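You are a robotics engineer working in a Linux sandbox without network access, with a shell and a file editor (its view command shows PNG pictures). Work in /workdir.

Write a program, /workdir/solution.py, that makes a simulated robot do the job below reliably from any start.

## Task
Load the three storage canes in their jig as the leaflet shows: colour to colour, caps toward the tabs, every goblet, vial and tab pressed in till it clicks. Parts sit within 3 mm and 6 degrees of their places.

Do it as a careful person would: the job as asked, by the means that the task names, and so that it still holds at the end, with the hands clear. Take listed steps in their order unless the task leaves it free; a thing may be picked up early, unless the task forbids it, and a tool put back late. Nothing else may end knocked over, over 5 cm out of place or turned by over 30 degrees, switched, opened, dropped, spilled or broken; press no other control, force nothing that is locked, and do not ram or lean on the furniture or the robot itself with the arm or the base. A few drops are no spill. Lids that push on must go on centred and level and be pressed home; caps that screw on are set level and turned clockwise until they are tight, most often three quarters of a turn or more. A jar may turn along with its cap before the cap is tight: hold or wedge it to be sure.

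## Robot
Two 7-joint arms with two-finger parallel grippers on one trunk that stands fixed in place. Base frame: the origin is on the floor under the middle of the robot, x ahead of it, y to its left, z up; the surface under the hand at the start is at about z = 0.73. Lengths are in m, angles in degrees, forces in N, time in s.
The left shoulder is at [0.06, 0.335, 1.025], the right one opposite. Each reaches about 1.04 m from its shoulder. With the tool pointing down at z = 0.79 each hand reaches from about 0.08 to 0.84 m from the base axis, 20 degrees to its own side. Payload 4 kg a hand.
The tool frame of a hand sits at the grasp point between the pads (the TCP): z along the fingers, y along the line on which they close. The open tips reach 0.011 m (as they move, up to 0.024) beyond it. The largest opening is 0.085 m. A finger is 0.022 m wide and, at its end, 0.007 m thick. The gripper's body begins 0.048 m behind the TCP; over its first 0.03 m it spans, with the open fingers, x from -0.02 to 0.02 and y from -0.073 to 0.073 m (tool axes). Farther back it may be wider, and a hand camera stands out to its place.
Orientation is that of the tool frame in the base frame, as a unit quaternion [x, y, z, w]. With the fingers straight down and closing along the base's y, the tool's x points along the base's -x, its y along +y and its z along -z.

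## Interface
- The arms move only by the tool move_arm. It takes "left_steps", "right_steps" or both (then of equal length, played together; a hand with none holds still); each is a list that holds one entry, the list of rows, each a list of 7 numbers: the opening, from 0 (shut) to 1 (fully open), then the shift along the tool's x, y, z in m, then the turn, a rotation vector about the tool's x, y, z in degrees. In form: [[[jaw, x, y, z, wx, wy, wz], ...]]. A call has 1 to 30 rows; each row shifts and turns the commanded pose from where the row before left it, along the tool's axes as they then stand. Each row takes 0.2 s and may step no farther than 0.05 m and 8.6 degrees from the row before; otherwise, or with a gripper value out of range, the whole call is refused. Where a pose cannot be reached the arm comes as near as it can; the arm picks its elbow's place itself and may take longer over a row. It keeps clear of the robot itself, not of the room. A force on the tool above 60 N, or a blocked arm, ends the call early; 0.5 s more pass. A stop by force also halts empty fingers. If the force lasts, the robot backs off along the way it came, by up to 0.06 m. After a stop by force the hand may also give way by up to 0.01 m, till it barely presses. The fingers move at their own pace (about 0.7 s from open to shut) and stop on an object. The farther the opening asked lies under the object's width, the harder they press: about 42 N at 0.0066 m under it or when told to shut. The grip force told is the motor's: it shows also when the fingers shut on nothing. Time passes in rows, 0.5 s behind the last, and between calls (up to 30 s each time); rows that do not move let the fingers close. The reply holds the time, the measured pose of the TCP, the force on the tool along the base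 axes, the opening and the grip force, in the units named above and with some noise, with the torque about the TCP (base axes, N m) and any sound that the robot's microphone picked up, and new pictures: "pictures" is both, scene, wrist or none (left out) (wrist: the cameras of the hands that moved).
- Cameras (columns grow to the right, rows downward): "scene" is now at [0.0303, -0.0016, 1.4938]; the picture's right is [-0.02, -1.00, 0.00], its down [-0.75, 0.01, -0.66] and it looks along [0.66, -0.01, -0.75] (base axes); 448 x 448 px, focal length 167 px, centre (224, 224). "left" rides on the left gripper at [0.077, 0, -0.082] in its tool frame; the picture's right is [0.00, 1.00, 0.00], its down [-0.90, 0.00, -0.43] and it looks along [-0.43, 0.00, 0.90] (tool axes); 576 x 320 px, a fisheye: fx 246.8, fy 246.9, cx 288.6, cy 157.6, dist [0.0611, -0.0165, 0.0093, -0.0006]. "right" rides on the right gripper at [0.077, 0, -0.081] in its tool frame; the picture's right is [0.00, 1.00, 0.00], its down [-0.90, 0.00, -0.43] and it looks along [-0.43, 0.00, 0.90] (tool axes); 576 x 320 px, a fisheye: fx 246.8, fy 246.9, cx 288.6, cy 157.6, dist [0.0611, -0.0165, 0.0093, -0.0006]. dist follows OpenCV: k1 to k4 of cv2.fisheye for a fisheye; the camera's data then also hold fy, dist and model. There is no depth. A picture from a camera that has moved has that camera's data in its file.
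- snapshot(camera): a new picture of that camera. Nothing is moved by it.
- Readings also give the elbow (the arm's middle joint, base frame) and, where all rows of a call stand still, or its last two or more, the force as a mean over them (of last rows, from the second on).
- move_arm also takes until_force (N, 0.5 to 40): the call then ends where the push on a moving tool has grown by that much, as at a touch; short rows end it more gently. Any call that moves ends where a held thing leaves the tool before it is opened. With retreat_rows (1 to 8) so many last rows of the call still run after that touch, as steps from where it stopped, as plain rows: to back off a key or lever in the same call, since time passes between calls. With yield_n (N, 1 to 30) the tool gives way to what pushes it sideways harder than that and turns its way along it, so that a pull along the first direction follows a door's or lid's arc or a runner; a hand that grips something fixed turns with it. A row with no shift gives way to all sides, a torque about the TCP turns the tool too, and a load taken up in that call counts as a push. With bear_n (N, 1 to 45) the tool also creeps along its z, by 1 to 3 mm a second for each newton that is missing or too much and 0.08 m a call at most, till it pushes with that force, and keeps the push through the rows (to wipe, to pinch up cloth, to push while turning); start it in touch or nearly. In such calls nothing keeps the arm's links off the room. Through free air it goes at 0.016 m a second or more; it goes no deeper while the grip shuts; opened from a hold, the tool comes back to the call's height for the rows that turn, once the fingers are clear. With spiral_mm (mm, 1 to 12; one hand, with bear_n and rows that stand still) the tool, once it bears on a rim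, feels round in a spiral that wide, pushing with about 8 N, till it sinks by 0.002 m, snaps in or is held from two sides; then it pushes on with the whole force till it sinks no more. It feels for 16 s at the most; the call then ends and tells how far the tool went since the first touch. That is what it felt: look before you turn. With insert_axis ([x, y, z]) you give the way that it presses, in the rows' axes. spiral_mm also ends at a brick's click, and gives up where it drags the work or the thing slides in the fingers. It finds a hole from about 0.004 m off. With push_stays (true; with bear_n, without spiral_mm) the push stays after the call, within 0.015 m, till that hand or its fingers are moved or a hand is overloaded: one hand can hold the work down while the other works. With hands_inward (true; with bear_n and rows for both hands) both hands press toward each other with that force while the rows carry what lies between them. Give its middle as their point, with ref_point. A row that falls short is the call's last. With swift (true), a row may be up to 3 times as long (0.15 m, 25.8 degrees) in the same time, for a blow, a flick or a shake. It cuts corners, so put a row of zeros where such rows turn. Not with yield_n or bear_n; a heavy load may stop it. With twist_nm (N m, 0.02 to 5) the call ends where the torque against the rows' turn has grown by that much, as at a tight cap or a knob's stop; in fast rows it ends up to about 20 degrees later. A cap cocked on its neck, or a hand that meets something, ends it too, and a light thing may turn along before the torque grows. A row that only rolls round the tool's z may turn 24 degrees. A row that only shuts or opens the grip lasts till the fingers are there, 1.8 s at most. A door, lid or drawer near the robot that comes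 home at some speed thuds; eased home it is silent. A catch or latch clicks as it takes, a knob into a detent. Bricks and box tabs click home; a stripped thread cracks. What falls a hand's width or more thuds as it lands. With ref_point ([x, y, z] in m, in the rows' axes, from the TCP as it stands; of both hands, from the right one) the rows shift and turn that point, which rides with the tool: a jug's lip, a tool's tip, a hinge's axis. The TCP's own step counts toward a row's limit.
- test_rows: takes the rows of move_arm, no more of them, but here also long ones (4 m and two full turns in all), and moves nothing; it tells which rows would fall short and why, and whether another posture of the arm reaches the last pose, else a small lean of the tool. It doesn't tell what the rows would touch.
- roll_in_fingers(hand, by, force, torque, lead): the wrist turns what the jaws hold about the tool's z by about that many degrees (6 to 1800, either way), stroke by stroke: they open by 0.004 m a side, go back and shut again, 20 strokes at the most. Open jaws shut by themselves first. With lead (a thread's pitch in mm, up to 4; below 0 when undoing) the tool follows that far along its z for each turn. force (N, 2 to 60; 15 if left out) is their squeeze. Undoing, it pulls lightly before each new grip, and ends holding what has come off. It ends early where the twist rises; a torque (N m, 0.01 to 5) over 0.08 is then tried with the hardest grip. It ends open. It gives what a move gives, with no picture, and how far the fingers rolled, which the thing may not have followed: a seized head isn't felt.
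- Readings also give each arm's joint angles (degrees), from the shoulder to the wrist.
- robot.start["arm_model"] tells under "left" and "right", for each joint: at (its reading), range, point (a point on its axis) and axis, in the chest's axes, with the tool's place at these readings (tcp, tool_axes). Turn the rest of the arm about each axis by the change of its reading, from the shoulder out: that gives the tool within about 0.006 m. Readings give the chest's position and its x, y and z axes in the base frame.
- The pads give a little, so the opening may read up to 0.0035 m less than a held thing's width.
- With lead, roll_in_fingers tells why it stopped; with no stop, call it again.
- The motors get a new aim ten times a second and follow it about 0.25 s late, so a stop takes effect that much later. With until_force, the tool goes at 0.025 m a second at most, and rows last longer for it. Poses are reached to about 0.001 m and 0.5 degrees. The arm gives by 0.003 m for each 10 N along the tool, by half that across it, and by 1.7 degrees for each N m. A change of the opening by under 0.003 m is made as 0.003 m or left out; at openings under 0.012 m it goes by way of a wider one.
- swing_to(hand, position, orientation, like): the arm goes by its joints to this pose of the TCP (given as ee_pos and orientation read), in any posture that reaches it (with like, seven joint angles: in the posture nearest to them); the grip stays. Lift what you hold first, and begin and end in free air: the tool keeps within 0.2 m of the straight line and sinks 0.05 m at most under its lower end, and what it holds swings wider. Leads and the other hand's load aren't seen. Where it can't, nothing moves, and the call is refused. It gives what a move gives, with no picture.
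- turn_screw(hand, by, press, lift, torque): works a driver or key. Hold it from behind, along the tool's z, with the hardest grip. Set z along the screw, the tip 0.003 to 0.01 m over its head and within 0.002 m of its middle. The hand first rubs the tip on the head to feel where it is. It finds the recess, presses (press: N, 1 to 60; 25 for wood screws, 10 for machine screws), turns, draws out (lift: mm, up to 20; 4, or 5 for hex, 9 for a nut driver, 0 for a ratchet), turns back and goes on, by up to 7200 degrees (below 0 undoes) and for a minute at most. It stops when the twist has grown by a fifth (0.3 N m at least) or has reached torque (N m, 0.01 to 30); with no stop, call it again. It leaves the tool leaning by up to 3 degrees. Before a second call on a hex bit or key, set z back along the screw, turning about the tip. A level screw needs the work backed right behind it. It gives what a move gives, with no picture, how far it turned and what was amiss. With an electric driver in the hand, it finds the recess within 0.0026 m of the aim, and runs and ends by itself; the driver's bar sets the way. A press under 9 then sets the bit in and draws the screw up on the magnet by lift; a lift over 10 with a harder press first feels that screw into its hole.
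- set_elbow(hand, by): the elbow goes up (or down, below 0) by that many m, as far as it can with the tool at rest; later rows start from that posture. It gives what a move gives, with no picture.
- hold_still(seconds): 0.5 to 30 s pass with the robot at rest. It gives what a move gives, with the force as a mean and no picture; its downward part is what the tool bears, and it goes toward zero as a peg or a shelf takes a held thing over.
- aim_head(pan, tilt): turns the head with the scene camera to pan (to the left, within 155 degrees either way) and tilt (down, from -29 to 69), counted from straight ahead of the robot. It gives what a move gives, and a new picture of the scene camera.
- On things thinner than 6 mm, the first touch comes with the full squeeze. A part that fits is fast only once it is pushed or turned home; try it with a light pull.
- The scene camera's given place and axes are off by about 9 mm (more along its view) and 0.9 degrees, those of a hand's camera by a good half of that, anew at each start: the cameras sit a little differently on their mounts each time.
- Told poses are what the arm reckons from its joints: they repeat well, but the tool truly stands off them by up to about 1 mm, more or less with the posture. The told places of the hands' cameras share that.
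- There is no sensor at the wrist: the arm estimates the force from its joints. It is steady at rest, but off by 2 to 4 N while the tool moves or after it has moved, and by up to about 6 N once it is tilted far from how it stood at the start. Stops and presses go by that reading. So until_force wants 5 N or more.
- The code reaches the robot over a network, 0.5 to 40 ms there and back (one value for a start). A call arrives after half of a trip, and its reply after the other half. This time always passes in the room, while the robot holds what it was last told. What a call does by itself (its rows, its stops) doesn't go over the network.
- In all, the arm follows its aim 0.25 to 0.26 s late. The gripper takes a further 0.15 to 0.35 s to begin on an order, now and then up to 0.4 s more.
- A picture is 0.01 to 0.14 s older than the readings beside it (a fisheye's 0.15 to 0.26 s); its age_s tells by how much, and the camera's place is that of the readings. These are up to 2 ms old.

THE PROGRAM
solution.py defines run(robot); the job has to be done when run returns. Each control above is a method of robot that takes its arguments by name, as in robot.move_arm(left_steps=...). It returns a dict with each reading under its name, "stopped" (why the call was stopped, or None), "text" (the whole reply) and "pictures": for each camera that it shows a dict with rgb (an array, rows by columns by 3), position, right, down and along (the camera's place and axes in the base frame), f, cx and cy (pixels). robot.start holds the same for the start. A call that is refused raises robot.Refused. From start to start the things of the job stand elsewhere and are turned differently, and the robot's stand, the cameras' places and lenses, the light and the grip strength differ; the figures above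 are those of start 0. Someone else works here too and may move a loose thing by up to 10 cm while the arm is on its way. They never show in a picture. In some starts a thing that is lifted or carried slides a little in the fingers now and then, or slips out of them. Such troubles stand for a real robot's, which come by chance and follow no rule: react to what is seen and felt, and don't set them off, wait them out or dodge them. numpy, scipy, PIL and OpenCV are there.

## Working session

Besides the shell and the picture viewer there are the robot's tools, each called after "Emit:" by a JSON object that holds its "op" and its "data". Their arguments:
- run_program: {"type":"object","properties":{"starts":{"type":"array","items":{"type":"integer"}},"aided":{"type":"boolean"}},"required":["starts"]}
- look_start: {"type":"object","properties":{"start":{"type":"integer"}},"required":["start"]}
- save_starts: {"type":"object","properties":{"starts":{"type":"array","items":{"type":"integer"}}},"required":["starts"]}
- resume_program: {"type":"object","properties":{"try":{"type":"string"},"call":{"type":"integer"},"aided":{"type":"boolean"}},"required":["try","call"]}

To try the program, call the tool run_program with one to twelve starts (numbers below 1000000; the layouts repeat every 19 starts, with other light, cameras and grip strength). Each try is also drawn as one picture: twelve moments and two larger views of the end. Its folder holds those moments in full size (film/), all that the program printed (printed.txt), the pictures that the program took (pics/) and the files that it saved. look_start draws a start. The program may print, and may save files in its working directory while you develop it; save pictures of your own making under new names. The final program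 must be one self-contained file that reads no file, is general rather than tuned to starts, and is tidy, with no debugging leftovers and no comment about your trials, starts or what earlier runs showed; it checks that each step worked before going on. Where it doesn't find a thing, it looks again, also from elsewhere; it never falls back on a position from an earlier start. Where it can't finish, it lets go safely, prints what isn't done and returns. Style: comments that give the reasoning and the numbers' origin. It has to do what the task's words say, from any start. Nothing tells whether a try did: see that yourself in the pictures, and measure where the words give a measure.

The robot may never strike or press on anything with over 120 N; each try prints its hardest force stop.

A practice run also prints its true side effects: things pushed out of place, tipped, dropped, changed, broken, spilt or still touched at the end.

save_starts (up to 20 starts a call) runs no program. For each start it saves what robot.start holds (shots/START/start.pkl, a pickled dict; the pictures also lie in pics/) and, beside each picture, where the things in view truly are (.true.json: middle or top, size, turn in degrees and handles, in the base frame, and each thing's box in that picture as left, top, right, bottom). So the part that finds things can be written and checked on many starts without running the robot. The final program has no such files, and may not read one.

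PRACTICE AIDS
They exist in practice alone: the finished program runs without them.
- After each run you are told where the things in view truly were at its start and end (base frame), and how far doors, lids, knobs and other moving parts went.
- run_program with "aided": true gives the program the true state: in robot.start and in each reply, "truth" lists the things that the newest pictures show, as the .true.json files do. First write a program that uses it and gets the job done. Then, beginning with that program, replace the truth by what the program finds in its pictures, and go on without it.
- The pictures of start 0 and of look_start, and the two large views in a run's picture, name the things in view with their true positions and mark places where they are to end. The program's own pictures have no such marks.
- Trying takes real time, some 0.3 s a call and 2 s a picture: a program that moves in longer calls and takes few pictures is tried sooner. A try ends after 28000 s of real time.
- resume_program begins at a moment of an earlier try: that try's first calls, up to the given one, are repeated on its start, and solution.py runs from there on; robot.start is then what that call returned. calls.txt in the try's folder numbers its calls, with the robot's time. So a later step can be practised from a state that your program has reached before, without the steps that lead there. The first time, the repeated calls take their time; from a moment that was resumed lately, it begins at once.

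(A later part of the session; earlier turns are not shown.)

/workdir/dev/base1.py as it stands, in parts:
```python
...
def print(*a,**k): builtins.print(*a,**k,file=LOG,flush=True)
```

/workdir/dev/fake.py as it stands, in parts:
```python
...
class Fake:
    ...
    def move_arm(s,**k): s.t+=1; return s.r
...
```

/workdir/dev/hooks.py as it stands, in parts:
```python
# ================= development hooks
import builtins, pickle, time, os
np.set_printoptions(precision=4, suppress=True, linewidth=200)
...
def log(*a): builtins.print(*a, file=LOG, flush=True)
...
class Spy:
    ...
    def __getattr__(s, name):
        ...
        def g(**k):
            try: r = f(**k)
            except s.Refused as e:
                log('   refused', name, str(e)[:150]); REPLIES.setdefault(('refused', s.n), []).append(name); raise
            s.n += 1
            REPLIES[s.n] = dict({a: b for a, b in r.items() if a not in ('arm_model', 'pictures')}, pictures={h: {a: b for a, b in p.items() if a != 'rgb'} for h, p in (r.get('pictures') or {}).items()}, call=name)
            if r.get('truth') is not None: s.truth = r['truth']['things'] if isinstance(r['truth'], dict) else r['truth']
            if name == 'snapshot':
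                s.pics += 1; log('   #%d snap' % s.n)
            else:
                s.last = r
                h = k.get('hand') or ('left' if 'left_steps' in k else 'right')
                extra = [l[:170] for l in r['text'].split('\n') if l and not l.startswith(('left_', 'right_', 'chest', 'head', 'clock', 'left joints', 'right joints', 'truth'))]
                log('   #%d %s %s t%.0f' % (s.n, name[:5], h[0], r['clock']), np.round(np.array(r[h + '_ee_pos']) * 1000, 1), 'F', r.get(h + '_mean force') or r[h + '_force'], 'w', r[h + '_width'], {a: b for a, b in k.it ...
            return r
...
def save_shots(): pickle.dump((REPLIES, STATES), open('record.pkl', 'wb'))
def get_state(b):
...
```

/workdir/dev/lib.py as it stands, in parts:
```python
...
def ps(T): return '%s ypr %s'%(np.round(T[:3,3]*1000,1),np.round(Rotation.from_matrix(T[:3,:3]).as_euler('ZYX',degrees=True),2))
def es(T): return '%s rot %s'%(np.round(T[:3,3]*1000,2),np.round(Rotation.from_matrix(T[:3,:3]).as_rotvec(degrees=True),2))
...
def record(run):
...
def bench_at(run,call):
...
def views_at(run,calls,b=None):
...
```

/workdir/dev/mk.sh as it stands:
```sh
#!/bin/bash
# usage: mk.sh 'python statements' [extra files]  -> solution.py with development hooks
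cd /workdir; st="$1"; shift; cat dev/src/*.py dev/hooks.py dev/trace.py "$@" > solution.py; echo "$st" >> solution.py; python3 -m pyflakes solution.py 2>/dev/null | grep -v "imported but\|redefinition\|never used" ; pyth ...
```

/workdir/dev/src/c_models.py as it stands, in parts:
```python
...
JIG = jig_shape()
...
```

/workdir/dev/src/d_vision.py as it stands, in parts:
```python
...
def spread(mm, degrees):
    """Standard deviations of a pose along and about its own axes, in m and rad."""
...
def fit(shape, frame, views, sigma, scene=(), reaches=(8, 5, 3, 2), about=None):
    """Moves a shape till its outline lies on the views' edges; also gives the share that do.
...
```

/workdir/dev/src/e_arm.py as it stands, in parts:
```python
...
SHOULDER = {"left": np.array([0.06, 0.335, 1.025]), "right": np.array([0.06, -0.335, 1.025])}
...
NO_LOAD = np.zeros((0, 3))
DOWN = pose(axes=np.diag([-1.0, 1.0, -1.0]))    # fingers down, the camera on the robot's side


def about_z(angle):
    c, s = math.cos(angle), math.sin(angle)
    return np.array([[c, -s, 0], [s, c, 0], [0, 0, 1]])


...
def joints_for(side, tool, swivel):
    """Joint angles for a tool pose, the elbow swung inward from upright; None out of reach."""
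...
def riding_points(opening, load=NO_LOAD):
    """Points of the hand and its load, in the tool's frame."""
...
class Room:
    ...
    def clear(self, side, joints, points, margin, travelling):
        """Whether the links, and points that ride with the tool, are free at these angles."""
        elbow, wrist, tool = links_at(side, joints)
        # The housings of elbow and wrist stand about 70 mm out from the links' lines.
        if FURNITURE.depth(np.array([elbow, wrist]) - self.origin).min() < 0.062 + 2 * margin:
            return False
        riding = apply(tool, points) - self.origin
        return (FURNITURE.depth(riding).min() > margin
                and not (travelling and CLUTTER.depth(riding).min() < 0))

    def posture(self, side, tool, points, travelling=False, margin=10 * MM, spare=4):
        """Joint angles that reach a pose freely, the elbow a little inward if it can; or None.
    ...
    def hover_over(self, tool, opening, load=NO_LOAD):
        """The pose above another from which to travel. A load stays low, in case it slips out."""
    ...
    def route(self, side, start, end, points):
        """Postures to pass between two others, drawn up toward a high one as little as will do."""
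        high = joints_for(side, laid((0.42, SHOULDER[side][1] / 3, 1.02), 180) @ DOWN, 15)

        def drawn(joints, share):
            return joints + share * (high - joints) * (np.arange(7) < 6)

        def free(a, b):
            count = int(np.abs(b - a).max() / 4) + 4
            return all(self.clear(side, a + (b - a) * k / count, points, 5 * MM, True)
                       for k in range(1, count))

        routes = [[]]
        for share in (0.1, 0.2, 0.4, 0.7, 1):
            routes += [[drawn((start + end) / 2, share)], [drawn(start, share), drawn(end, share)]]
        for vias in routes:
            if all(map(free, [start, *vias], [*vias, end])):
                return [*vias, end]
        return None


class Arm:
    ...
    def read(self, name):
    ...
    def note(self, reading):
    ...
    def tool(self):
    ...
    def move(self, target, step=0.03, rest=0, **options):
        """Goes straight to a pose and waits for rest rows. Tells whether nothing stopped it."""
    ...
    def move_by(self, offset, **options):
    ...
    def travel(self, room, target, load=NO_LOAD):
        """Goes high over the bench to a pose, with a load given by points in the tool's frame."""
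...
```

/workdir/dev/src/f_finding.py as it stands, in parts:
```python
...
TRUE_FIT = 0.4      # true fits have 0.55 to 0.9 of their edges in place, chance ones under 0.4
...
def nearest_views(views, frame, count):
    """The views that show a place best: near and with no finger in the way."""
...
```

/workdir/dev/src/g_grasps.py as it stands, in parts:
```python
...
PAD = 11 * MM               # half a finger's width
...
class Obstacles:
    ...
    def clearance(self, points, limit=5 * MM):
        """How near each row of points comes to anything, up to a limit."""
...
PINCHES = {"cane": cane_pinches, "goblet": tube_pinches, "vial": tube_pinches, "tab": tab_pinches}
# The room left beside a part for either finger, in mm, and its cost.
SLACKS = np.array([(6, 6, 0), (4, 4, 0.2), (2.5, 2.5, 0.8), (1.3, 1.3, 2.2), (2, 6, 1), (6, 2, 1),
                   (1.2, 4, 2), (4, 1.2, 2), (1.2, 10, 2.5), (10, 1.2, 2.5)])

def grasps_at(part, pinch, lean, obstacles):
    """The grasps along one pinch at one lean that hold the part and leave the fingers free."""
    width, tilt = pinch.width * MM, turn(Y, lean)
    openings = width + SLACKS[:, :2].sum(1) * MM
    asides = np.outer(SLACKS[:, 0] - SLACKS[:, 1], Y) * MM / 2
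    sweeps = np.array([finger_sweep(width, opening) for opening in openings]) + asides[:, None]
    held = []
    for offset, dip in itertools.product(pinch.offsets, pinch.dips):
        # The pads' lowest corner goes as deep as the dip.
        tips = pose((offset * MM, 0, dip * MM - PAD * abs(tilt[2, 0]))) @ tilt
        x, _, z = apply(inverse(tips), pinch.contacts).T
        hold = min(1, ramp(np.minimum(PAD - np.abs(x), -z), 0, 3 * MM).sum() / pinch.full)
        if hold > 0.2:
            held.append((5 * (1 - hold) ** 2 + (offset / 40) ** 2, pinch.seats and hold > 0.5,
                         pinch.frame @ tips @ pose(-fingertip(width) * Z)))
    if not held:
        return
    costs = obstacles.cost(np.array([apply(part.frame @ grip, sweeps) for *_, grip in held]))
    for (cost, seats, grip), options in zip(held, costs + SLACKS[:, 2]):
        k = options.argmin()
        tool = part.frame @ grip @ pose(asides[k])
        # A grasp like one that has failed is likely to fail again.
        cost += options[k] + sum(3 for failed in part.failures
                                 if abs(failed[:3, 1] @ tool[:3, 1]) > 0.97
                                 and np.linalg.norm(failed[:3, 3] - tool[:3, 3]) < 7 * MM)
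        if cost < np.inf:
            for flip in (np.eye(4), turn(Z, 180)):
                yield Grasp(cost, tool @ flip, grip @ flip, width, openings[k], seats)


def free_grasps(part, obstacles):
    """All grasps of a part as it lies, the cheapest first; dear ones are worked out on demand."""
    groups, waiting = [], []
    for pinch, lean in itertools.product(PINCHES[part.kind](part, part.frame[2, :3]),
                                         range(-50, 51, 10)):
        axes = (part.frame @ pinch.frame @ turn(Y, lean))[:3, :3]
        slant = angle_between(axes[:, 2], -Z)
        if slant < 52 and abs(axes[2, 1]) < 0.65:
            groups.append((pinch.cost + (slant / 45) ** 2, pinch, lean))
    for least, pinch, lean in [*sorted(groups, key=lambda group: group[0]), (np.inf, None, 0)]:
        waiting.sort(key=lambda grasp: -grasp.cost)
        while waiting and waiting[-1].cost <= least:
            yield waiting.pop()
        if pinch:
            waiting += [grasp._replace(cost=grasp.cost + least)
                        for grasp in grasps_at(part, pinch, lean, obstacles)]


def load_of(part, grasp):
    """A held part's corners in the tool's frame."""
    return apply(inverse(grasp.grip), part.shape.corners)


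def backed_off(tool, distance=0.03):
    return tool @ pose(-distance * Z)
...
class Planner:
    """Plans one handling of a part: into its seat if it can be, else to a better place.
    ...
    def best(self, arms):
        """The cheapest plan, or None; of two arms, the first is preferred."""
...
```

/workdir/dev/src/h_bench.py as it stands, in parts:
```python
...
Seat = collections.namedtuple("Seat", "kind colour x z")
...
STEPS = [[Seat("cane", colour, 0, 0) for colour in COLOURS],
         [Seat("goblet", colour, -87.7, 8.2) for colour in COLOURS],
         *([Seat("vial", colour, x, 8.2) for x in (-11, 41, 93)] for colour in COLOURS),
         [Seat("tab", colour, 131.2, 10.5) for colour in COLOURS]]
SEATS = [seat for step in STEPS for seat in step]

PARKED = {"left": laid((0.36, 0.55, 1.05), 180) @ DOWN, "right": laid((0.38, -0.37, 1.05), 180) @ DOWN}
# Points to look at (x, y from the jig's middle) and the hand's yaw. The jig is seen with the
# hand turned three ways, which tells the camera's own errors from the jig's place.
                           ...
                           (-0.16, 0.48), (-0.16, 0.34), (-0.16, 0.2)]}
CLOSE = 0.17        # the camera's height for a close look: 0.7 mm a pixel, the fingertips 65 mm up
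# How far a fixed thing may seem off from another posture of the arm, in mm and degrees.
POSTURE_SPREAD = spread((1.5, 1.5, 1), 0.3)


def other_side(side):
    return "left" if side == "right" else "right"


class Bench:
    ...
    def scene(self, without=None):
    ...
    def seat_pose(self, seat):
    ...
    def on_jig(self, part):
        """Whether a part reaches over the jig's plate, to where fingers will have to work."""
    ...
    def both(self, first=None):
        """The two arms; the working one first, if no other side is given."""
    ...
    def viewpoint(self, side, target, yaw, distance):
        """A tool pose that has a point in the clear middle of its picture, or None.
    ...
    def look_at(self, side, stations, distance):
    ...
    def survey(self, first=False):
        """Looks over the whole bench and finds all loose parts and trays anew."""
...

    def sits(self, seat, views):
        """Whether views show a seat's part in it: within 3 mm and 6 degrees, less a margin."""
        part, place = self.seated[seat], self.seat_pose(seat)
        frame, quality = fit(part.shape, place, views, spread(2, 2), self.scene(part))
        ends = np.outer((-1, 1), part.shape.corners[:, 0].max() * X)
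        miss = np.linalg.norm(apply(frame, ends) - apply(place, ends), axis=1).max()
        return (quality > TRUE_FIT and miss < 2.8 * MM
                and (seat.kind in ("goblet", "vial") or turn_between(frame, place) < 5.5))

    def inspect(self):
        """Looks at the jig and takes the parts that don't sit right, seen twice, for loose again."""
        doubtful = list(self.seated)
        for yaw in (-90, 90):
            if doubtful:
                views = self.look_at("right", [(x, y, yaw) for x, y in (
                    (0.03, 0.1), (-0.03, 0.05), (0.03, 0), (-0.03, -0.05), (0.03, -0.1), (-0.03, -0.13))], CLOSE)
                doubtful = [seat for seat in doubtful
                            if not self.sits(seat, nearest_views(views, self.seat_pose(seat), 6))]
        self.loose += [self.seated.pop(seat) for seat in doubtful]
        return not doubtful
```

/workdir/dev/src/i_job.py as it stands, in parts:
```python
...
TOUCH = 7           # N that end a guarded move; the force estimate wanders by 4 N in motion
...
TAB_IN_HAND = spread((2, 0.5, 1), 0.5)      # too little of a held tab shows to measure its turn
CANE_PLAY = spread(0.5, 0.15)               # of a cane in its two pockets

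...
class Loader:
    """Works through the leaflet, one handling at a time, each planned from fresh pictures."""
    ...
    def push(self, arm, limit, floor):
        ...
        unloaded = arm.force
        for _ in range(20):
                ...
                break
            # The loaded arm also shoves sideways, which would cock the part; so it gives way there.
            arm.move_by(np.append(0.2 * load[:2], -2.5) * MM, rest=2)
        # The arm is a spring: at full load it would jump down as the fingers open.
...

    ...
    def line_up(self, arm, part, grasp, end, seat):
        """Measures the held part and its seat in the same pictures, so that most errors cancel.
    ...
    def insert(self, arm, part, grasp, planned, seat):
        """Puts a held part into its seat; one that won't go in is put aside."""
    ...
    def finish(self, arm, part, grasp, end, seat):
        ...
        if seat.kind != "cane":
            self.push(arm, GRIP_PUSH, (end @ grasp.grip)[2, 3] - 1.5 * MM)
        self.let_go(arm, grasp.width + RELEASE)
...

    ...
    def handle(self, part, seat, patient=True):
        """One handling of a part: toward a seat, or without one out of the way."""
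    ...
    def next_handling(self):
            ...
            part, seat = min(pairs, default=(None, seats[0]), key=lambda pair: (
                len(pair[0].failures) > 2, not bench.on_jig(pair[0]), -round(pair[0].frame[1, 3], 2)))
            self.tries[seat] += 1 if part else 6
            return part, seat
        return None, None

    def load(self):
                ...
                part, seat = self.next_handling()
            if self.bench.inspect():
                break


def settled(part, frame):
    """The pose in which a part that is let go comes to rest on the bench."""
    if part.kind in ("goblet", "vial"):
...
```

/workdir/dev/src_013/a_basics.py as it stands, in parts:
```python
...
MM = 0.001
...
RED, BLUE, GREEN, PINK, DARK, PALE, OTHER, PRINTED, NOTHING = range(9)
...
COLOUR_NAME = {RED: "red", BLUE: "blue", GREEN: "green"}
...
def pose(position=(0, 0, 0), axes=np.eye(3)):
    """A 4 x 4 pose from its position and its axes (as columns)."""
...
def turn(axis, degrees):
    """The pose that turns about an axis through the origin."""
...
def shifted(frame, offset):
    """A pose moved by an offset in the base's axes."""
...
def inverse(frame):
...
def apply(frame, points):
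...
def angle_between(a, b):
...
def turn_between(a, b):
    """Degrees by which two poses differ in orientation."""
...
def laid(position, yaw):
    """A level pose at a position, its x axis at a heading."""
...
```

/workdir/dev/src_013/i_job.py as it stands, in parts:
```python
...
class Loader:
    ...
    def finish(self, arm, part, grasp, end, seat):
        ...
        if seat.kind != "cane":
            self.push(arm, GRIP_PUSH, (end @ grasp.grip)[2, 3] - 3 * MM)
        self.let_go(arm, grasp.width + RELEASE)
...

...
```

View /workdir/tmp/m.png

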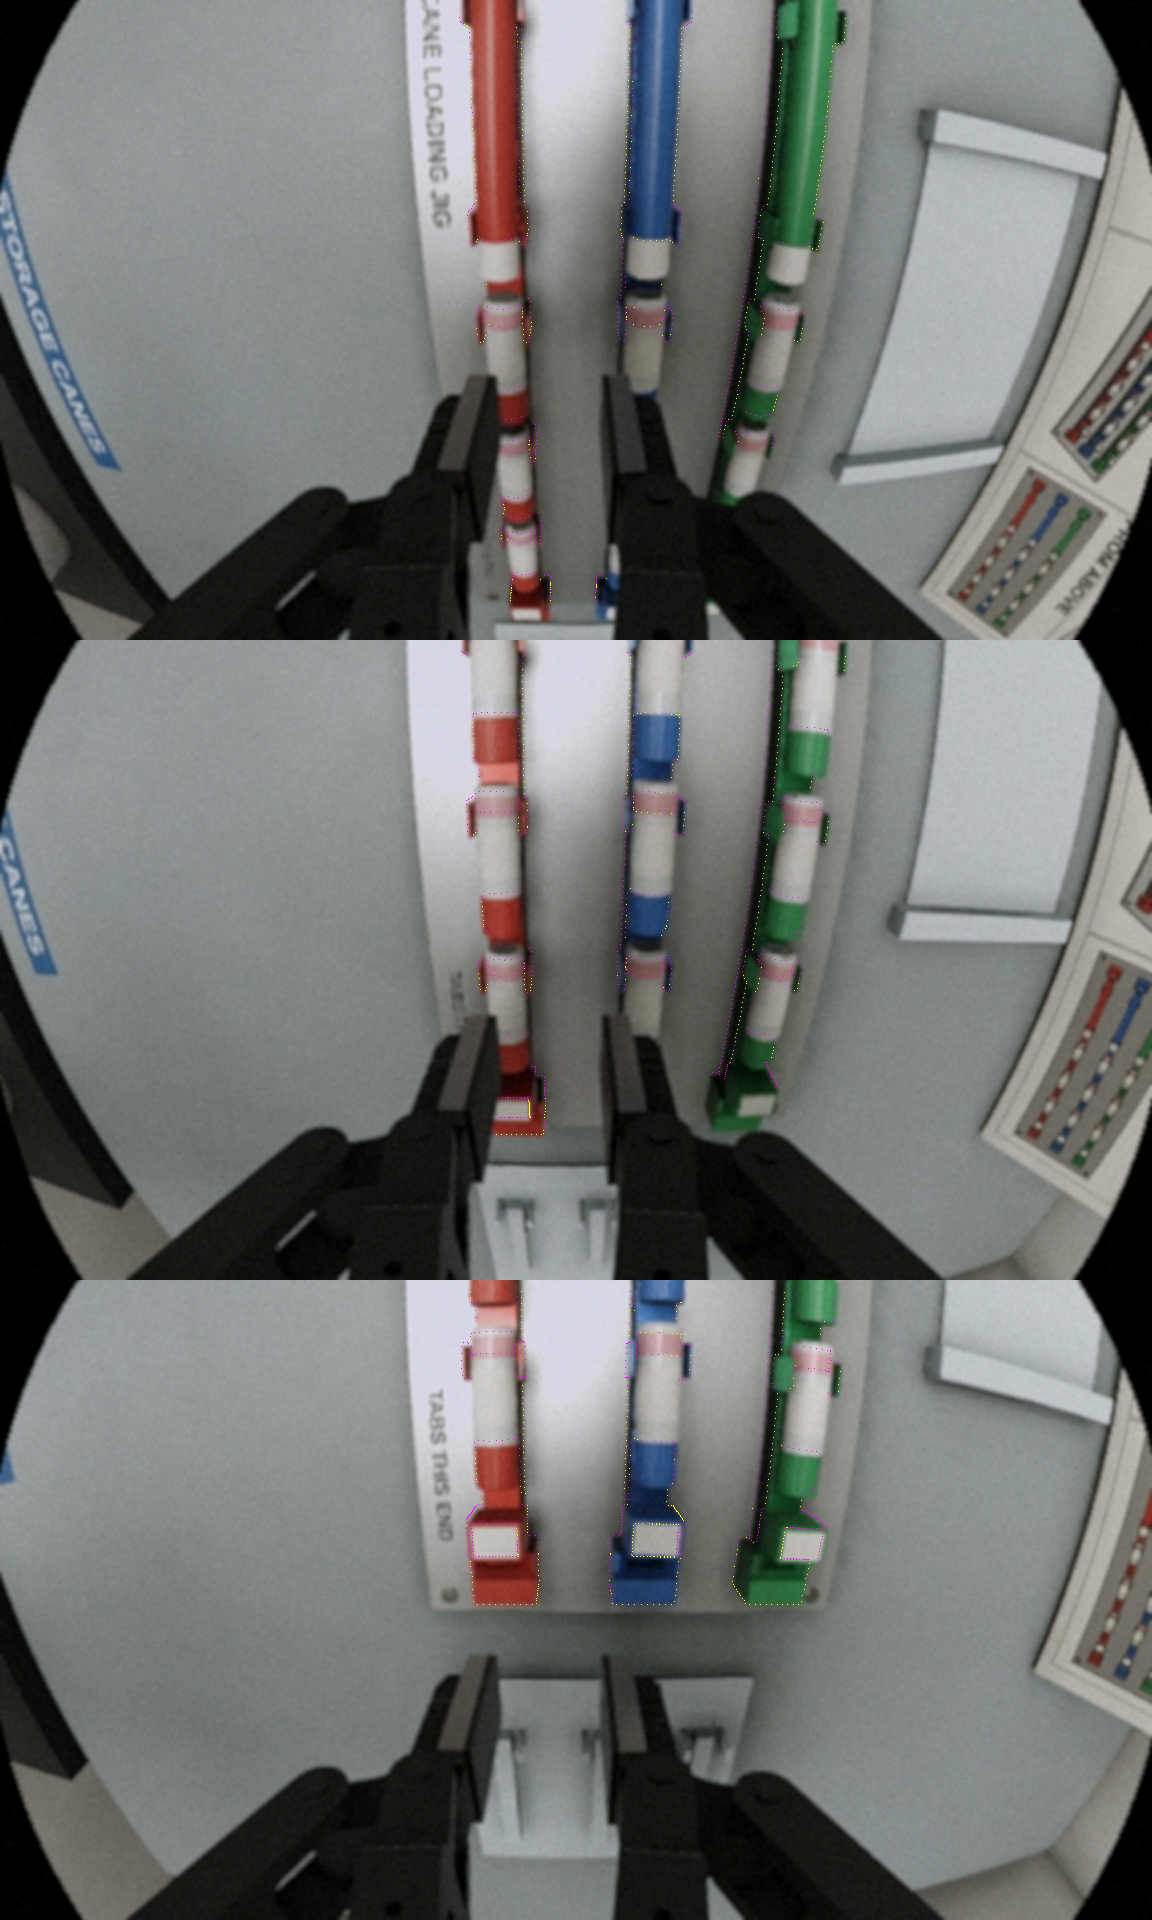

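```bash
cd /workdir && cat > tmp/t3.py <<'EOF'
exec(open('/workdir/dev/lib.py').read())
for run in ('013_start0','013_start3','014_start23','014_start37'):
    R,S=record(run); L=open(f'/workdir/runs/{run}/log.txt').read().split('\n')
    i=next(i for i,l in enumerate(L) if l.startswith('<< sits') and 'cane' not in l)
    n=[int(l.split()[0][1:]) for l in L[:i] if l.startswith('   #')][-1]
    b=bench_at(run,n); V=views_at(run,range(n-17,n+1),b); print(run,n,len(V),len(b.seated), es(b.arms['right'].camera.error))
    jig,q=fit(JIG,b.jig,V,POSTURE_SPREAD,[it for it in b.scene() if it[0] is not JIG]); print('  jig',q,es(inverse(b.jig)@jig))
    out=[]
    for seat in SEATS:
        if seat not in b.seated or seat.kind=='cane': continue
        part,place=b.seated[seat],b.seat_pose(seat); W=nearest_views(V,place,6)
        place=jig@inverse(b.jig)@place
        frame,q=fit(part.shape,place,W,spread(2,2),b.scene(part))
        ends=np.outer((-1,1),part.shape.corners[:,0].max()*X); miss=np.linalg.norm(apply(frame,ends)-apply(place,ends),axis=1).max()
        out.append('%s%s q%.2f m%.1f %s'%(COLOUR_NAME[seat.colour][0],seat.kind[0],q,miss/MM,((inverse(place)@frame)[:3,3]/MM).round(1)))
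    print('  ',' | '.join(out))
EOF
OMP_NUM_THREADS=1 python3 tmp/t3.py
```

```text
013_start0 1310 6 18 [-2.57 -1.41  5.75] rot [ 0.02  0.01 -0.46]
  jig 0.5604810966227163 [-0.5  -0.11  0.62] rot [0.16 0.06 0.02]
   rg q0.97 m1.1 [ 1.   0.3 -0.3] | bg q0.97 m1.0 [ 0.9  0.1 -0.2] | gg q0.89 m1.6 [ 0.6 -0.7  0.8] | rv q0.88 m1.5 [ 1.4  0.2 -0.1] | rv q0.89 m1.4 [1.2 0.2 0.3] | rv q0.88 m1.3 [1.2 0.2 0.3] | bv q0.88 m1.4 [1.3 0.1 0.4] | bv q0.89 m1.4 [ 1.3 -0.1  0.4] | bv q0.90 m1.4 [1.3 0.2 0.5] | gv q0.89 m1.4 [1.4 0.1 0.2] | gv q0.90 m1.3 [1.2 0.1 0.3] | gv q0.92 m1.4 [ 1.2 -0.2  0.6] | rt q0.85 m1.0 [ 0.9  0.3 -0.4] | bt q0.75 m1.1 [ 0.9  0.2 -0.5] | gt q0.79 m1.0 [ 0.9 -0.2  0.4]
013_start3 1360 6 18 [1.48 4.29 2.62] rot [ 0.07 -0.09 -0.24]
  jig 0.5700806785696638 [-0.32  0.14  1.53] rot [-0.01  0.01 -0.08]
   rg q0.77 m2.2 [ 1.4  0.2 -1.5] | bg q0.97 m2.0 [ 1.2 -0.  -1.4] | gg q0.89 m1.2 [ 0.9 -0.2 -0.4] | rv q0.74 m2.6 [ 2.2  0.2 -1.1] | rv q0.81 m2.4 [ 2.2  0.2 -0.9] | rv q0.79 m2.1 [ 2.   0.2 -0.6] | bv q0.84 m2.2 [ 2.   0.  -0.6] | bv q0.83 m1.9 [ 1.9  0.1 -0.3] | bv q0.88 m1.7 [1.7 0.2 0.3] | gv q0.88 m2.1 [ 1.9  0.3 -0.4] | gv q0.87 m2.0 [ 2.   0.3 -0.2] | gv q0.90 m1.8 [1.8 0.3 0. ] | rt q0.78 m1.8 [ 1.3  0.8 -0.9] | bt q0.66 m2.0 [ 1.5  0.3 -1.2] | gt q0.72 m1.6 [ 1.3  0.1 -0.8]
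014_start23 1068 6 18 [ 6.18  2.55 -1.09] rot [-0.08  0.59  0.09]
  jig 0.5563092631469888 [-0.46  0.12  1.46] rot [0.15 0.11 0.03]
   rg q0.93 m1.9 [ 1.   0.3 -1.2] | bg q0.98 m1.2 [-0.1 -0.3 -1.1] | gg q0.91 m1.2 [ 0.9 -0.3 -0.5] | rv q0.87 m2.0 [ 1.9  0.1 -0.6] | rv q0.84 m1.9 [ 1.9 -0.2 -0.2] | rv q0.80 m1.8 [1.8 0.1 0.1] | bv q0.92 m1.1 [ 0.8 -0.1 -0.6] | bv q0.87 m0.9 [ 0.8  0.1 -0.2] | bv q0.87 m0.8 [0.7 0.2 0.1] | gv q0.85 m1.9 [ 1.8  0.2 -0.2] | gv q0.87 m1.9 [ 1.9  0.2 -0.2] | gv q0.86 m1.9 [1.8 0.  0.2] | rt q0.77 m1.5 [ 1.3  0.4 -0.3] | bt q0.70 m2.1 [ 0.8  0.3 -1.6] | gt q0.76 m1.3 [ 1.2 -0.5 -0.4]
014_start37 1300 6 16 [-1.31  4.73 -9.3 ] rot [-0.06  0.   -0.25]
  jig 0.6494618208127138 [0.21 0.05 1.05] rot [ 0.21  0.27 -0.11]
   rg q0.97 m1.4 [ 0.7  0.4 -0.7] | bg q0.97 m0.8 [ 0.4 -0.1 -0.7] | gg q0.86 m1.2 [-0.  -0.9  0.7] | rv q0.82 m1.5 [ 1.4  0.5 -0.3] | rv q0.84 m1.8 [ 1.7  0.  -0.3] | rv q0.80 m1.7 [ 1.7  0.1 -0.3] | bv q0.87 m1.2 [ 1.1  0.2 -0.3] | gv q0.91 m1.3 [ 1.3  0.1 -0.4] | gv q0.90 m1.7 [ 1.6  0.  -0.5] | gv q0.91 m1.5 [ 1.5  0.  -0.1] | rt q0.81 m1.7 [ 1.3  0.8 -0.8] | bt q0.70 m2.0 [ 1.3  0.1 -1.5] | gt q0.88 m1.8 [ 1.4  0.3 -1.1]
```

```bash
cd /workdir && python3 - <<'EOF'
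import sys; sys.path.insert(0,'dev'); from sub import sub
sub('src/h_bench.py','for x in (-11, 41, 93)','for x in (-10, 42, 94)')
sub('src/h_bench.py','Seat("goblet", colour, -87.7, 8.2)','Seat("goblet", colour, -87.8, 8.2)')
sub('src/h_bench.py','''# How far a fixed thing may seem off from another posture of the arm, in mm and degrees.
POSTURE_SPREAD = spread((1.5, 1.5, 1), 0.3)


def other_side(side):
    return "left" if side == "right" else "right"
''','''# How far the jig may seem off from another posture of the arm, in mm and degrees. Its height is
# left alone: blur makes coloured things look larger, and so about 1 mm nearer.
POSTURE_SPREAD = spread((1.5, 1.5, 0.01), (0.01, 0.01, 0.3))
''')
sub('src/h_bench.py','''PARKED = {"left": laid((0.36, 0.55, 1.05), 180) @ DOWN, "right": laid((0.38, -0.37, 1.05), 180) @ DOWN}
''','')
sub('src/e_arm.py','''DOWN = pose(axes=np.diag([-1.0, 1.0, -1.0]))    # fingers down, the camera on the robot's side
''','''DOWN = pose(axes=np.diag([-1.0, 1.0, -1.0]))    # fingers down, the camera on the robot's side
PARKED = {"left": laid((0.36, 0.55, 1.05), 180) @ DOWN, "right": laid((0.38, -0.37, 1.05), 180) @ DOWN}


def other_side(side):
    return "left" if side == "right" else "right"
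''')
sub('src/e_arm.py','''        riding = apply(tool, points) - self.origin
        return (''','''        # The robot won't bring an arm nearer to its trunk or to the parked hand than about this.
        if (math.hypot(*elbow[:2]) < 0.1 or math.hypot(*wrist[:2]) < 0.22
                or math.dist(wrist[:2], PARKED[other_side(side)][:2, 3]) < 0.17):
            return False
        riding = apply(tool, points) - self.origin
        return (''')
sub('src/e_arm.py','''        high = joints_for(side, laid((0.42, SHOULDER[side][1] / 3, 1.02), 180) @ DOWN, 15)

        def drawn(joints, share):
            return joints + share * (high - joints) * (np.arange(7) < 6)

        def free(a, b):''','''        def free(a, b):''')
sub('src/e_arm.py','''        for share in (0.1, 0.2, 0.4, 0.7, 1):
            routes += [[drawn((start + end) / 2, share)], [drawn(start, share), drawn(end, share)]]
''','''        for share, y in itertools.product((0.1, 0.2, 0.4, 0.7, 1), SHOULDER[side][1] * np.array([0.3, 1])):
            high = joints_for(side, laid((0.42, y, 1.02), 180) @ DOWN, 15)
            first, middle, last = (joints + share * (high - joints) * (np.arange(7) < 6)
                                   for joints in (start, (start + end) / 2, end))
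            routes += [[middle], [first, last]]
''')
# skewed pinches
sub('src/g_grasps.py','''def grasps_at(part, pinch, lean, obstacles):
    """The grasps along one pinch at one lean that hold the part and leave the fingers free."""
    width, tilt = pinch.width * MM, turn(Y, lean)
    openings = width + SLACKS[:, :2].sum(1) * MM
''','''def skewed(frame, skew):
    """A pose turned about the upright line through its origin."""
    return laid(frame[:3, 3], skew) @ pose(axes=frame[:3, :3])


def grasps_at(part, pinch, lean, skew, obstacles):
    """The grasps along one pinch at one lean and skew that hold the part and leave the fingers free."""
    width, tilt, frame = pinch.width * MM, turn(Y, lean), skewed(part.frame, skew)
    askew = math.radians(abs(skew))
    openings = width / math.cos(askew) + 2 * PAD * math.tan(askew) + SLACKS[:, :2].sum(1) * MM
''')
sub('src/g_grasps.py','itertools.product(pinch.offsets, pinch.dips):','itertools.product([0] if skew else pinch.offsets, pinch.dips):')
sub('src/g_grasps.py','pinch.seats and hold > 0.5,','pinch.seats and hold > 0.5 and not skew,')
sub('src/g_grasps.py','apply(part.frame @ grip, sweeps)','apply(frame @ grip, sweeps)')
sub('src/g_grasps.py','tool = part.frame @ grip @ pose(asides[k])','tool = frame @ grip @ pose(asides[k])')
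s=open('dev/src/g_grasps.py').read()
a=s.index('def free_grasps'); b=s.index('def load_of')
s=s[:a]+'''def free_grasps(part, obstacles):
    """All grasps of a part as it lies, the cheapest first; dear ones are worked out on demand.

    With room round it, a part can also be taken askew: it turns into line as the jaws shut.
    """
    skews = [0] + [skew for skew in SKEWS[part.kind] if obstacles.clearance(
        apply(skewed(part.frame, skew), part.shape.skin) + 2 * MM * Z) > 0]
    groups, waiting = [], []
    for pinch, lean, skew in itertools.product(PINCHES[part.kind](part, part.frame[2, :3]),
                                               range(-50, 51, 10), skews):
        axes = (part.frame @ pinch.frame @ turn(Y, lean))[:3, :3]
        slant = angle_between(axes[:, 2], -Z)
        if slant < 52 and abs(axes[2, 1]) < 0.65 and (not skew or pinch.width < 20):
            cost = pinch.cost + (slant / 45) ** 2 + (3 + abs(skew) / 30 if skew else 0)
            groups.append((cost, pinch, lean, skew))
    for least, *way in [*sorted(groups, key=lambda group: group[0]), [np.inf]]:
        waiting.sort(key=lambda grasp: -grasp.cost)
        while waiting and waiting[-1].cost <= least:
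            yield waiting.pop()
        if way:
            waiting += [grasp._replace(cost=grasp.cost + least) for grasp in grasps_at(part, *way, obstacles)]


'''+s[b:]
s=s.replace('''# The room left beside a part''','''SKEWS = {"cane": (), "goblet": (22, -22, 45, -45), "vial": (22, -22, 45, -45), "tab": (14, -14, 28, -28)}
# The room left beside a part''')
open('dev/src/g_grasps.py','w').write(s)

s=open('dev/src/h_bench.py').read()
a=s.index('    def sits(')
s=s[:a]+'''    def sits(self, seat, views):
        """Whether views show a seat's part in it, within the task's 3 mm and 6 degrees."""
        part, place = self.seated[seat], self.seat_pose(seat)
        frame, quality = fit(part.shape, place, views, spread(2, 2), self.scene(part))
        ends = np.outer((-1, 1), part.shape.corners[:, 0].max() * X)
        miss = np.linalg.norm(apply(frame, ends) - apply(place, ends), axis=1).max()
        log("sits", part, "q%.2f miss %.1f" % (quality, miss / MM), es(inverse(place) @ frame))
        return (quality > TRUE_FIT and miss < 3 * MM
                and (seat.kind in ("goblet", "vial") or turn_between(frame, place) < 6))

    def inspect(self):
        """Looks at the jig and takes the parts that don't sit right, seen twice, for loose again.

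        A cane is hidden by what is clicked into it, but sits if that does.
        """
        loaded = {seat.colour for seat in self.seated if seat.kind != "cane"}
        doubtful = [seat for seat in self.seated if seat.kind != "cane" or seat.colour not in loaded]
        for yaw in (-90, 90):
            views = self.look_at("right", [(x, y, yaw) for x, y in INSPECTION if doubtful], CLOSE)
            doubtful = [seat for seat in doubtful
                        if not self.sits(seat, nearest_views(views, self.seat_pose(seat), 6))]
        self.loose += [self.seated.pop(seat) for seat in doubtful]
'''
s=s.replace('''CLOSE = 0.17 ''','''INSPECTION = [(0.03, 0.1), (-0.03, 0.05), (0.03, 0), (-0.03, -0.05), (0.03, -0.1), (-0.03, -0.13)]
CLOSE = 0.17 ''')
open('dev/src/h_bench.py','w').write(s)

sub('src/i_job.py','0.2 * load[:2]','0.4 * load[:2]')
sub('src/i_job.py','[2, 3] - 1.5 * MM)','[2, 3] - 3 * MM)')
sub('src/i_job.py','CANE_PLAY = spread(0.5, 0.15)               # of a cane in its two pockets','CANE_PLAY = spread((0.5, 0.5, 0.01), (0.01, 0.01, 0.15))    # of a cane in its two pockets')
sub('src/i_job.py','''                len(pair[0].failures) > 2, not bench.on_jig(pair[0]), -round(pair[0].frame[1, 3], 2)))
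            self.tries[seat] += 1 if part else 6
''','''                self.tries[pair[0]] // 4, not bench.on_jig(pair[0]), -round(pair[0].frame[1, 3], 2)))
            self.tries[seat] += 1 if part else 6
            self.tries[part] += 1
''')
sub('src/i_job.py','''            if self.bench.inspect():
                break
''','''            self.bench.inspect()
            if len(self.bench.seated) == len(SEATS):
                break
            self.tries.clear()
            self.bench.survey()
''')
EOF
cat > tmp/t2.py <<'EOF'
exec(open('/workdir/dev/lib.py').read())
R,S=record('014_start37'); b=bench_at('014_start37',638); arm=b.arms['left']; arm.reading=R[647-1]
part=[p for p in b.loose if p.frame[0,3]>0.88][0]; part.frame=laid((0.8933,0.2064,0.7373),-68.2)@turn(Y,-1)
t=time.time(); pl=Planner(b.room,b.scene(part),part,b.seat_pose(SEATS[10])); plan=pl.best(b.both('left')); print(plan.cost, plan.grasp.cost,plan.grasp.opening, ps(plan.grasp.tool), angle_between(plan.grasp.tool[:3,2],-Z), ps(plan.end@plan.grasp.grip),time.time()-t)
load=load_of(part,plan.grasp); room=b.room
target=room.hover_over(plan.end@plan.grasp.grip,arm.width,load); pts=riding_points(arm.width,load)
start=room.posture('left',room.hover_over(plan.grasp.tool,arm.width,load),pts)
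end=room.posture('left',target,pts); print(start,end); print(room.route('left',start,end,pts)); print(room.route('left',np.array(R[658]['left_joint angles']),end,pts))
b=bench_at('014_start23',337); part=[p for p in b.loose if p.frame[0,3]<0.31 and p.kind=='goblet'][0]
plan=Planner(b.room,b.scene(part),part,b.seat_pose(SEATS[4])).best(b.both('left')); print(plan.side,plan.seated,plan.cost,ps(plan.grasp.tool))
for yaw in (-90,90,180,0): print([None if t is None else round(angle_between(t[:3,2],-Z)) for t in [b.viewpoint('right',q,yaw,CLOSE) for q in apply(laid(part.frame[:3,3],yaw),np.array([(25,65,0),(-45,0,0),(25,-65,0)])*MM)]])
EOF
echo 'def log(*a): pass' >> dev/lib.py; OMP_NUM_THREADS=1 python3 tmp/t2.py
```

```text
11.349085155182113 6.678726629856207 0.034262407777575485 [884.7 215.4 759. ] ypr [-46.2 -31.  180. ] 31.000000000165905 [407.9 -17.  758.1] ypr [-90. -30. 180.] 2.047917366027832
[  3.3567  75.1013  15.4949  26.3638 -41.9289  61.0535  59.0645] [ 46.0874  39.8368  23.6094 115.3048 -79.0124  41.5189 129.4172]
[array([  7.4835,  68.9828,  19.47  ,  33.8951, -38.9447,  62.0169,  59.0645]), array([ 45.9411,  37.2448,  26.7731, 113.942 , -72.3198,  44.4357, 129.4172]), array([ 46.0874,  39.8368,  23.6094, 115.3048, -79.0124,  41.5189, 129.4172])]
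[array([ -0.3975,  72.5817,  15.2446,  37.1677, -61.0587,  64.3987, 106.3   ]), array([ 45.9411,  37.2448,  26.7731, 113.942 , -72.3198,  44.4357, 129.4172]), array([ 46.0874,  39.8368,  23.6094, 115.3048, -79.0124,  41.5189, 129.4172])]
right True 3.012996956547113 [ 306.8 -341.4  757.9] ypr [-90.29   1.21 170.  ]
[0, 10, 30]
[20, 10, 0]
[30, 0, 10]
[0, 10, 0]
```

```bash
cd /workdir && cat > dev/x_spiral.py <<'EOF'

def _experiment(self, arm, part, grasp, planned, seat):
    bench = self.bench; jx, jy = bench.jig[:3, 0], bench.jig[:3, 1]
    grip, end = self.line_up(arm, part, grasp, planned, seat); grasp = grasp._replace(grip=grip)
    for dx, dy, mode in [(0, 0, 's'), (1.3, 0, 's'), (-1.3, 0, 's'), (0, 1.3, 's'), (0, -1.3, 's'), (1.2, 1.2, 's'), (-1.2, -1.2, 's'), (2, 0, 's'), (0.6, 0, 's'), (-0.6, 0, 's'), (0, 0.6, 's'), (0, -0.6, 's'), (0, 0, 's')]:
        nominal = end @ grasp.grip; tool = shifted(nominal, (dx * jx + dy * jy) * MM)
        def where(t): e = (arm.tool[:3, 3] - nominal[:3, 3]) / MM; log('X', t, np.round([e @ jx, e @ jy, e[2]], 2))
        arm.travel(bench.room, shifted(tool, 0.05 * Z + 0.02 * jy * (1 if dx > 0 else -1)))
        log('X trial', dx, dy)
        arm.move(shifted(tool, 0.026 * Z), step=0.012); where('26')
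        arm.move(shifted(tool, 0.015 * Z), rest=1); where('15')
        arm.move(shifted(tool, 1.5 * MM * Z), step=0.002, until_force=TOUCH); where('landed')
        if arm.tool[2, 3] - tool[2, 3] > 4 * MM:
            arm.note(arm.robot.move_arm(**{arm.side + '_steps': [[[0, 0, 0, 0, 0, 0, 0]] * 2]}, bear_n=9, spiral_mm=2.5, insert_axis=(-Z @ arm.tool[:3, :3]).tolist()))
            log('X', arm.reading['text'].split('\n')[-3:], arm.reading['stopped']); where('spiral')
            arm.aim = arm.tool; arm.move(arm.aim, rest=2); where('rest')
        if arm.clicked: return
        arm.move_by(0.026 * Z, step=0.005); where('up')
    _insert(self, arm, part, grasp, planned, seat)
_insert = Loader.insert
def _ins(self, arm, part, grasp, planned, seat):
    return (_experiment if part.kind == 'tab' else _insert)(self, arm, part, grasp, planned, seat)
Loader.insert = _ins
def _load(self):
    b = self.bench
    def do(kind, colour, pick=lambda p: True):
        seat = next(s for s in SEATS if s[:2] == (kind, colour) and s not in b.seated)
        for _ in range(6):
            if seat in b.seated: break
            STATES[b.robot.n] = get_state(b); save_shots()
            self.handle(max((p for p in b.loose if (p.kind, p.colour) == (kind, colour)), key=lambda p: p.frame[0, 3]), seat)
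    for p in list(b.loose):
        if p.kind != 'cane' and b.on_jig(p): self.handle(p, None)
    do('cane', BLUE)
    if any(p.frame[0, 3] > 0.88 for p in b.loose): do('vial', BLUE)
    do('tab', BLUE)
Loader.load = _load
EOF
sed -i "s/log('   refused', name, str(e)\[:150\])/log('   refused', name, str(e)[:150], np.round(k.get('like', [])))/" dev/hooks.py; sed -i 's/^import builtins, pickle, time, os/import builtins, pickle, time, os, warnings; warnings.simplefilter("ignore", UserWarning)/' dev/hooks.py; dev/mk.sh '' dev/x_spiral.py
```

```text
(no output)
```

Emit:
{"op": "run_program", "data": {"starts": [37,3]}}

```text
start 37: the program ran to its end; ended at 786 s after 469 calls; force stops 0; side effects: none; picture: runs/015_start37/film.png
truly, at the start (base frame, m): red storage cane middle [0.81, -0.05, 0.748], turned -90.0 degrees; blue storage cane middle [0.699, -0.091, 0.738], turned 92.0 degrees; green storage cane middle [0.77, -0.05, 0.748], turned -90.0 degrees; red straw goblet middle [0.416, -0.119, 0.736], turned -16.0 degrees; red practice vial middle [0.51, 0.05, 0.736], turned 79.0 degrees; red practice vial middle [0.702, 0.133, 0.736], turned -24.0 degrees; red practice vial middle [0.771, 0.216, 0.736], turned 70.0 degrees; red cane tab middle [0.78, -0.366, 0.736], turned 173.0 degrees; blue straw goblet middle [0.449, -0.284, 0.736], turned -62.0 degrees; blue practice vial middle [0.628, 0.136, 0.736], turned -155.0 degrees; blue practice vial middle [0.894, 0.205, 0.736], turned -68.0 degrees; blue practice vial middle [0.79, 0.37, 0.736], turned 70.0 degrees; blue cane tab middle [0.645, -0.232, 0.736], turned 16.0 degrees; green straw goblet middle [0.664, -0.389, 0.74], turned -111.0 degrees; green practice vial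 middle [0.786, 0.138, 0.736], turned 104.0 degrees; green practice vial middle [0.624, 0.32, 0.736], turned -1.0 degrees
truly, at the end (base frame, m): red storage cane middle [0.81, -0.05, 0.748], turned -90.0 degrees; blue storage cane middle [0.607, -0.051, 0.754], turned -90.0 degrees; green storage cane middle [0.77, -0.05, 0.748], turned -90.0 degrees; red straw goblet middle [0.416, -0.119, 0.736], turned -16.0 degrees; red practice vial middle [0.51, 0.05, 0.736], turned 79.0 degrees; red practice vial middle [0.702, 0.133, 0.736], turned -24.0 degrees; red cane tab middle [0.78, -0.366, 0.736], turned 173.0 degrees; blue straw goblet middle [0.449, -0.284, 0.736], turned -62.0 degrees; blue practice vial middle [0.628, 0.136, 0.736], turned -155.0 degrees; blue practice vial middle [0.406, -0.013, 0.736], turned -90.0 degrees; blue practice vial middle [0.607, -0.041, 0.756], turned -90.0 degrees; blue cane tab middle [0.607, -0.182, 0.759], turned 90.0 degrees; green straw goblet middle [0.664, -0.389, 0.74], turned -111.0 degrees; green practice vial middle [0.786, 0.138, 0.736], turned 104.0 degrees; green practice vial middle [0.499, -0.032, 0.736], turned -59.0 degrees; green cane tab middle [0.744, -0.307, 0.736], turned 156.0 degrees
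Not done: the red cane at 0 mm along its rail.
Not done: the green cane at 0 mm along its rail.
Not done: the red goblet at -88 mm along its rail.
Not done: the blue goblet at -88 mm along its rail.
Not done: the green goblet at -88 mm along its rail.
Not done: the red vial at -10 mm along its rail.
Not done: the red vial at 42 mm along its rail.
Not done: the red vial at 94 mm along its rail.
Not done: the blue vial at 42 mm along its rail.
Not done: the blue vial at 94 mm along its rail.
Not done: the green vial at -10 mm along its rail.
Not done: the green vial at 42 mm along its rail.
Not done: the green vial at 94 mm along its rail.
Not done: the red tab at 131 mm along its rail.
Not done: the green tab at 131 mm along its rail.

start 3: the program ran to its end; ended at 512 s after 288 calls; force stops 0; side effects: none; picture: runs/015_start3/film.png
truly, at the start (base frame, m): red storage cane middle [0.76, -0.05, 0.748], turned -90.0 degrees; blue storage cane middle [0.68, -0.05, 0.748], turned -90.0 degrees; green storage cane middle [0.72, -0.05, 0.748], turned -90.0 degrees; red straw goblet middle [0.642, -0.412, 0.736], turned 90.0 degrees; red practice vial middle [0.735, 0.249, 0.736], turned -45.0 degrees; red practice vial middle [0.352, 0.095, 0.736], turned 119.0 degrees; red practice vial middle [0.46, 0.028, 0.74], turned 19.0 degrees; red cane tab middle [0.691, -0.245, 0.736], turned 107.0 degrees; blue straw goblet middle [0.406, -0.311, 0.736], turned 40.0 degrees; blue practice vial middle [0.871, 0.233, 0.736], turned 134.0 degrees; blue practice vial middle [0.767, 0.193, 0.736], turned -90.0 degrees; blue practice vial middle [0.564, 0.25, 0.748], turned -4.0 degrees; blue cane tab middle [0.46, -0.405, 0.736], turned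 -98.0 degrees; green straw goblet middle [0.339, -0.125, 0.736], turned 137.0 degrees; green practice vial middle [0.644, 0.102, 0.736], turned -90.0 degrees; green practice vial middle [0.427, 0.187, 0.736], turned 126.0 degrees
truly, at the end (base frame, m): red storage cane middle [0.76, -0.05, 0.748], turned -90.0 degrees; blue storage cane middle [0.557, -0.051, 0.754], turned -90.0 degrees; green storage cane middle [0.72, -0.05, 0.748], turned -90.0 degrees; red straw goblet middle [0.642, -0.412, 0.736], turned 90.0 degrees; red practice vial middle [0.352, 0.095, 0.736], turned 119.0 degrees; red practice vial middle [0.46, 0.028, 0.74], turned 19.0 degrees; red cane tab middle [0.691, -0.245, 0.736], turned 107.0 degrees; blue straw goblet middle [0.406, -0.311, 0.736], turned 40.0 degrees; blue practice vial middle [0.564, 0.25, 0.748], turned -4.0 degrees; blue cane tab middle [0.557, -0.182, 0.759], turned 89.0 degrees; green straw goblet middle [0.339, -0.125, 0.736], turned 137.0 degrees; green practice vial middle [0.644, 0.102, 0.736], turned -90.0 degrees; green practice vial middle [0.427, 0.187, 0.736], turned 126.0 degrees; green cane tab middle [0.413, -0.074, 0.736], turned -165.0 degrees; red coarse drive middle [0.48, 0.472, 0.745], turned -90.0 degrees; goblet cradle board middle [0.547, -0.315, 0.74], turned -90.0 degrees
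Not done: the red cane at 0 mm along its rail.
Not done: the green cane at 0 mm along its rail.
Not done: the red goblet at -88 mm along its rail.
Not done: the blue goblet at -88 mm along its rail.
Not done: the green goblet at -88 mm along its rail.
Not done: the red vial at -10 mm along its rail.
Not done: the red vial at 42 mm along its rail.
Not done: the red vial at 94 mm along its rail.
Not done: the blue vial at -10 mm along its rail.
Not done: the blue vial at 42 mm along its rail.
Not done: the blue vial at 94 mm along its rail.
Not done: the green vial at -10 mm along its rail.
Not done: the green vial at 42 mm along its rail.
Not done: the green vial at 94 mm along its rail.
Not done: the red tab at 131 mm along its rail.
Not done: the green tab at 131 mm along its rail.
```

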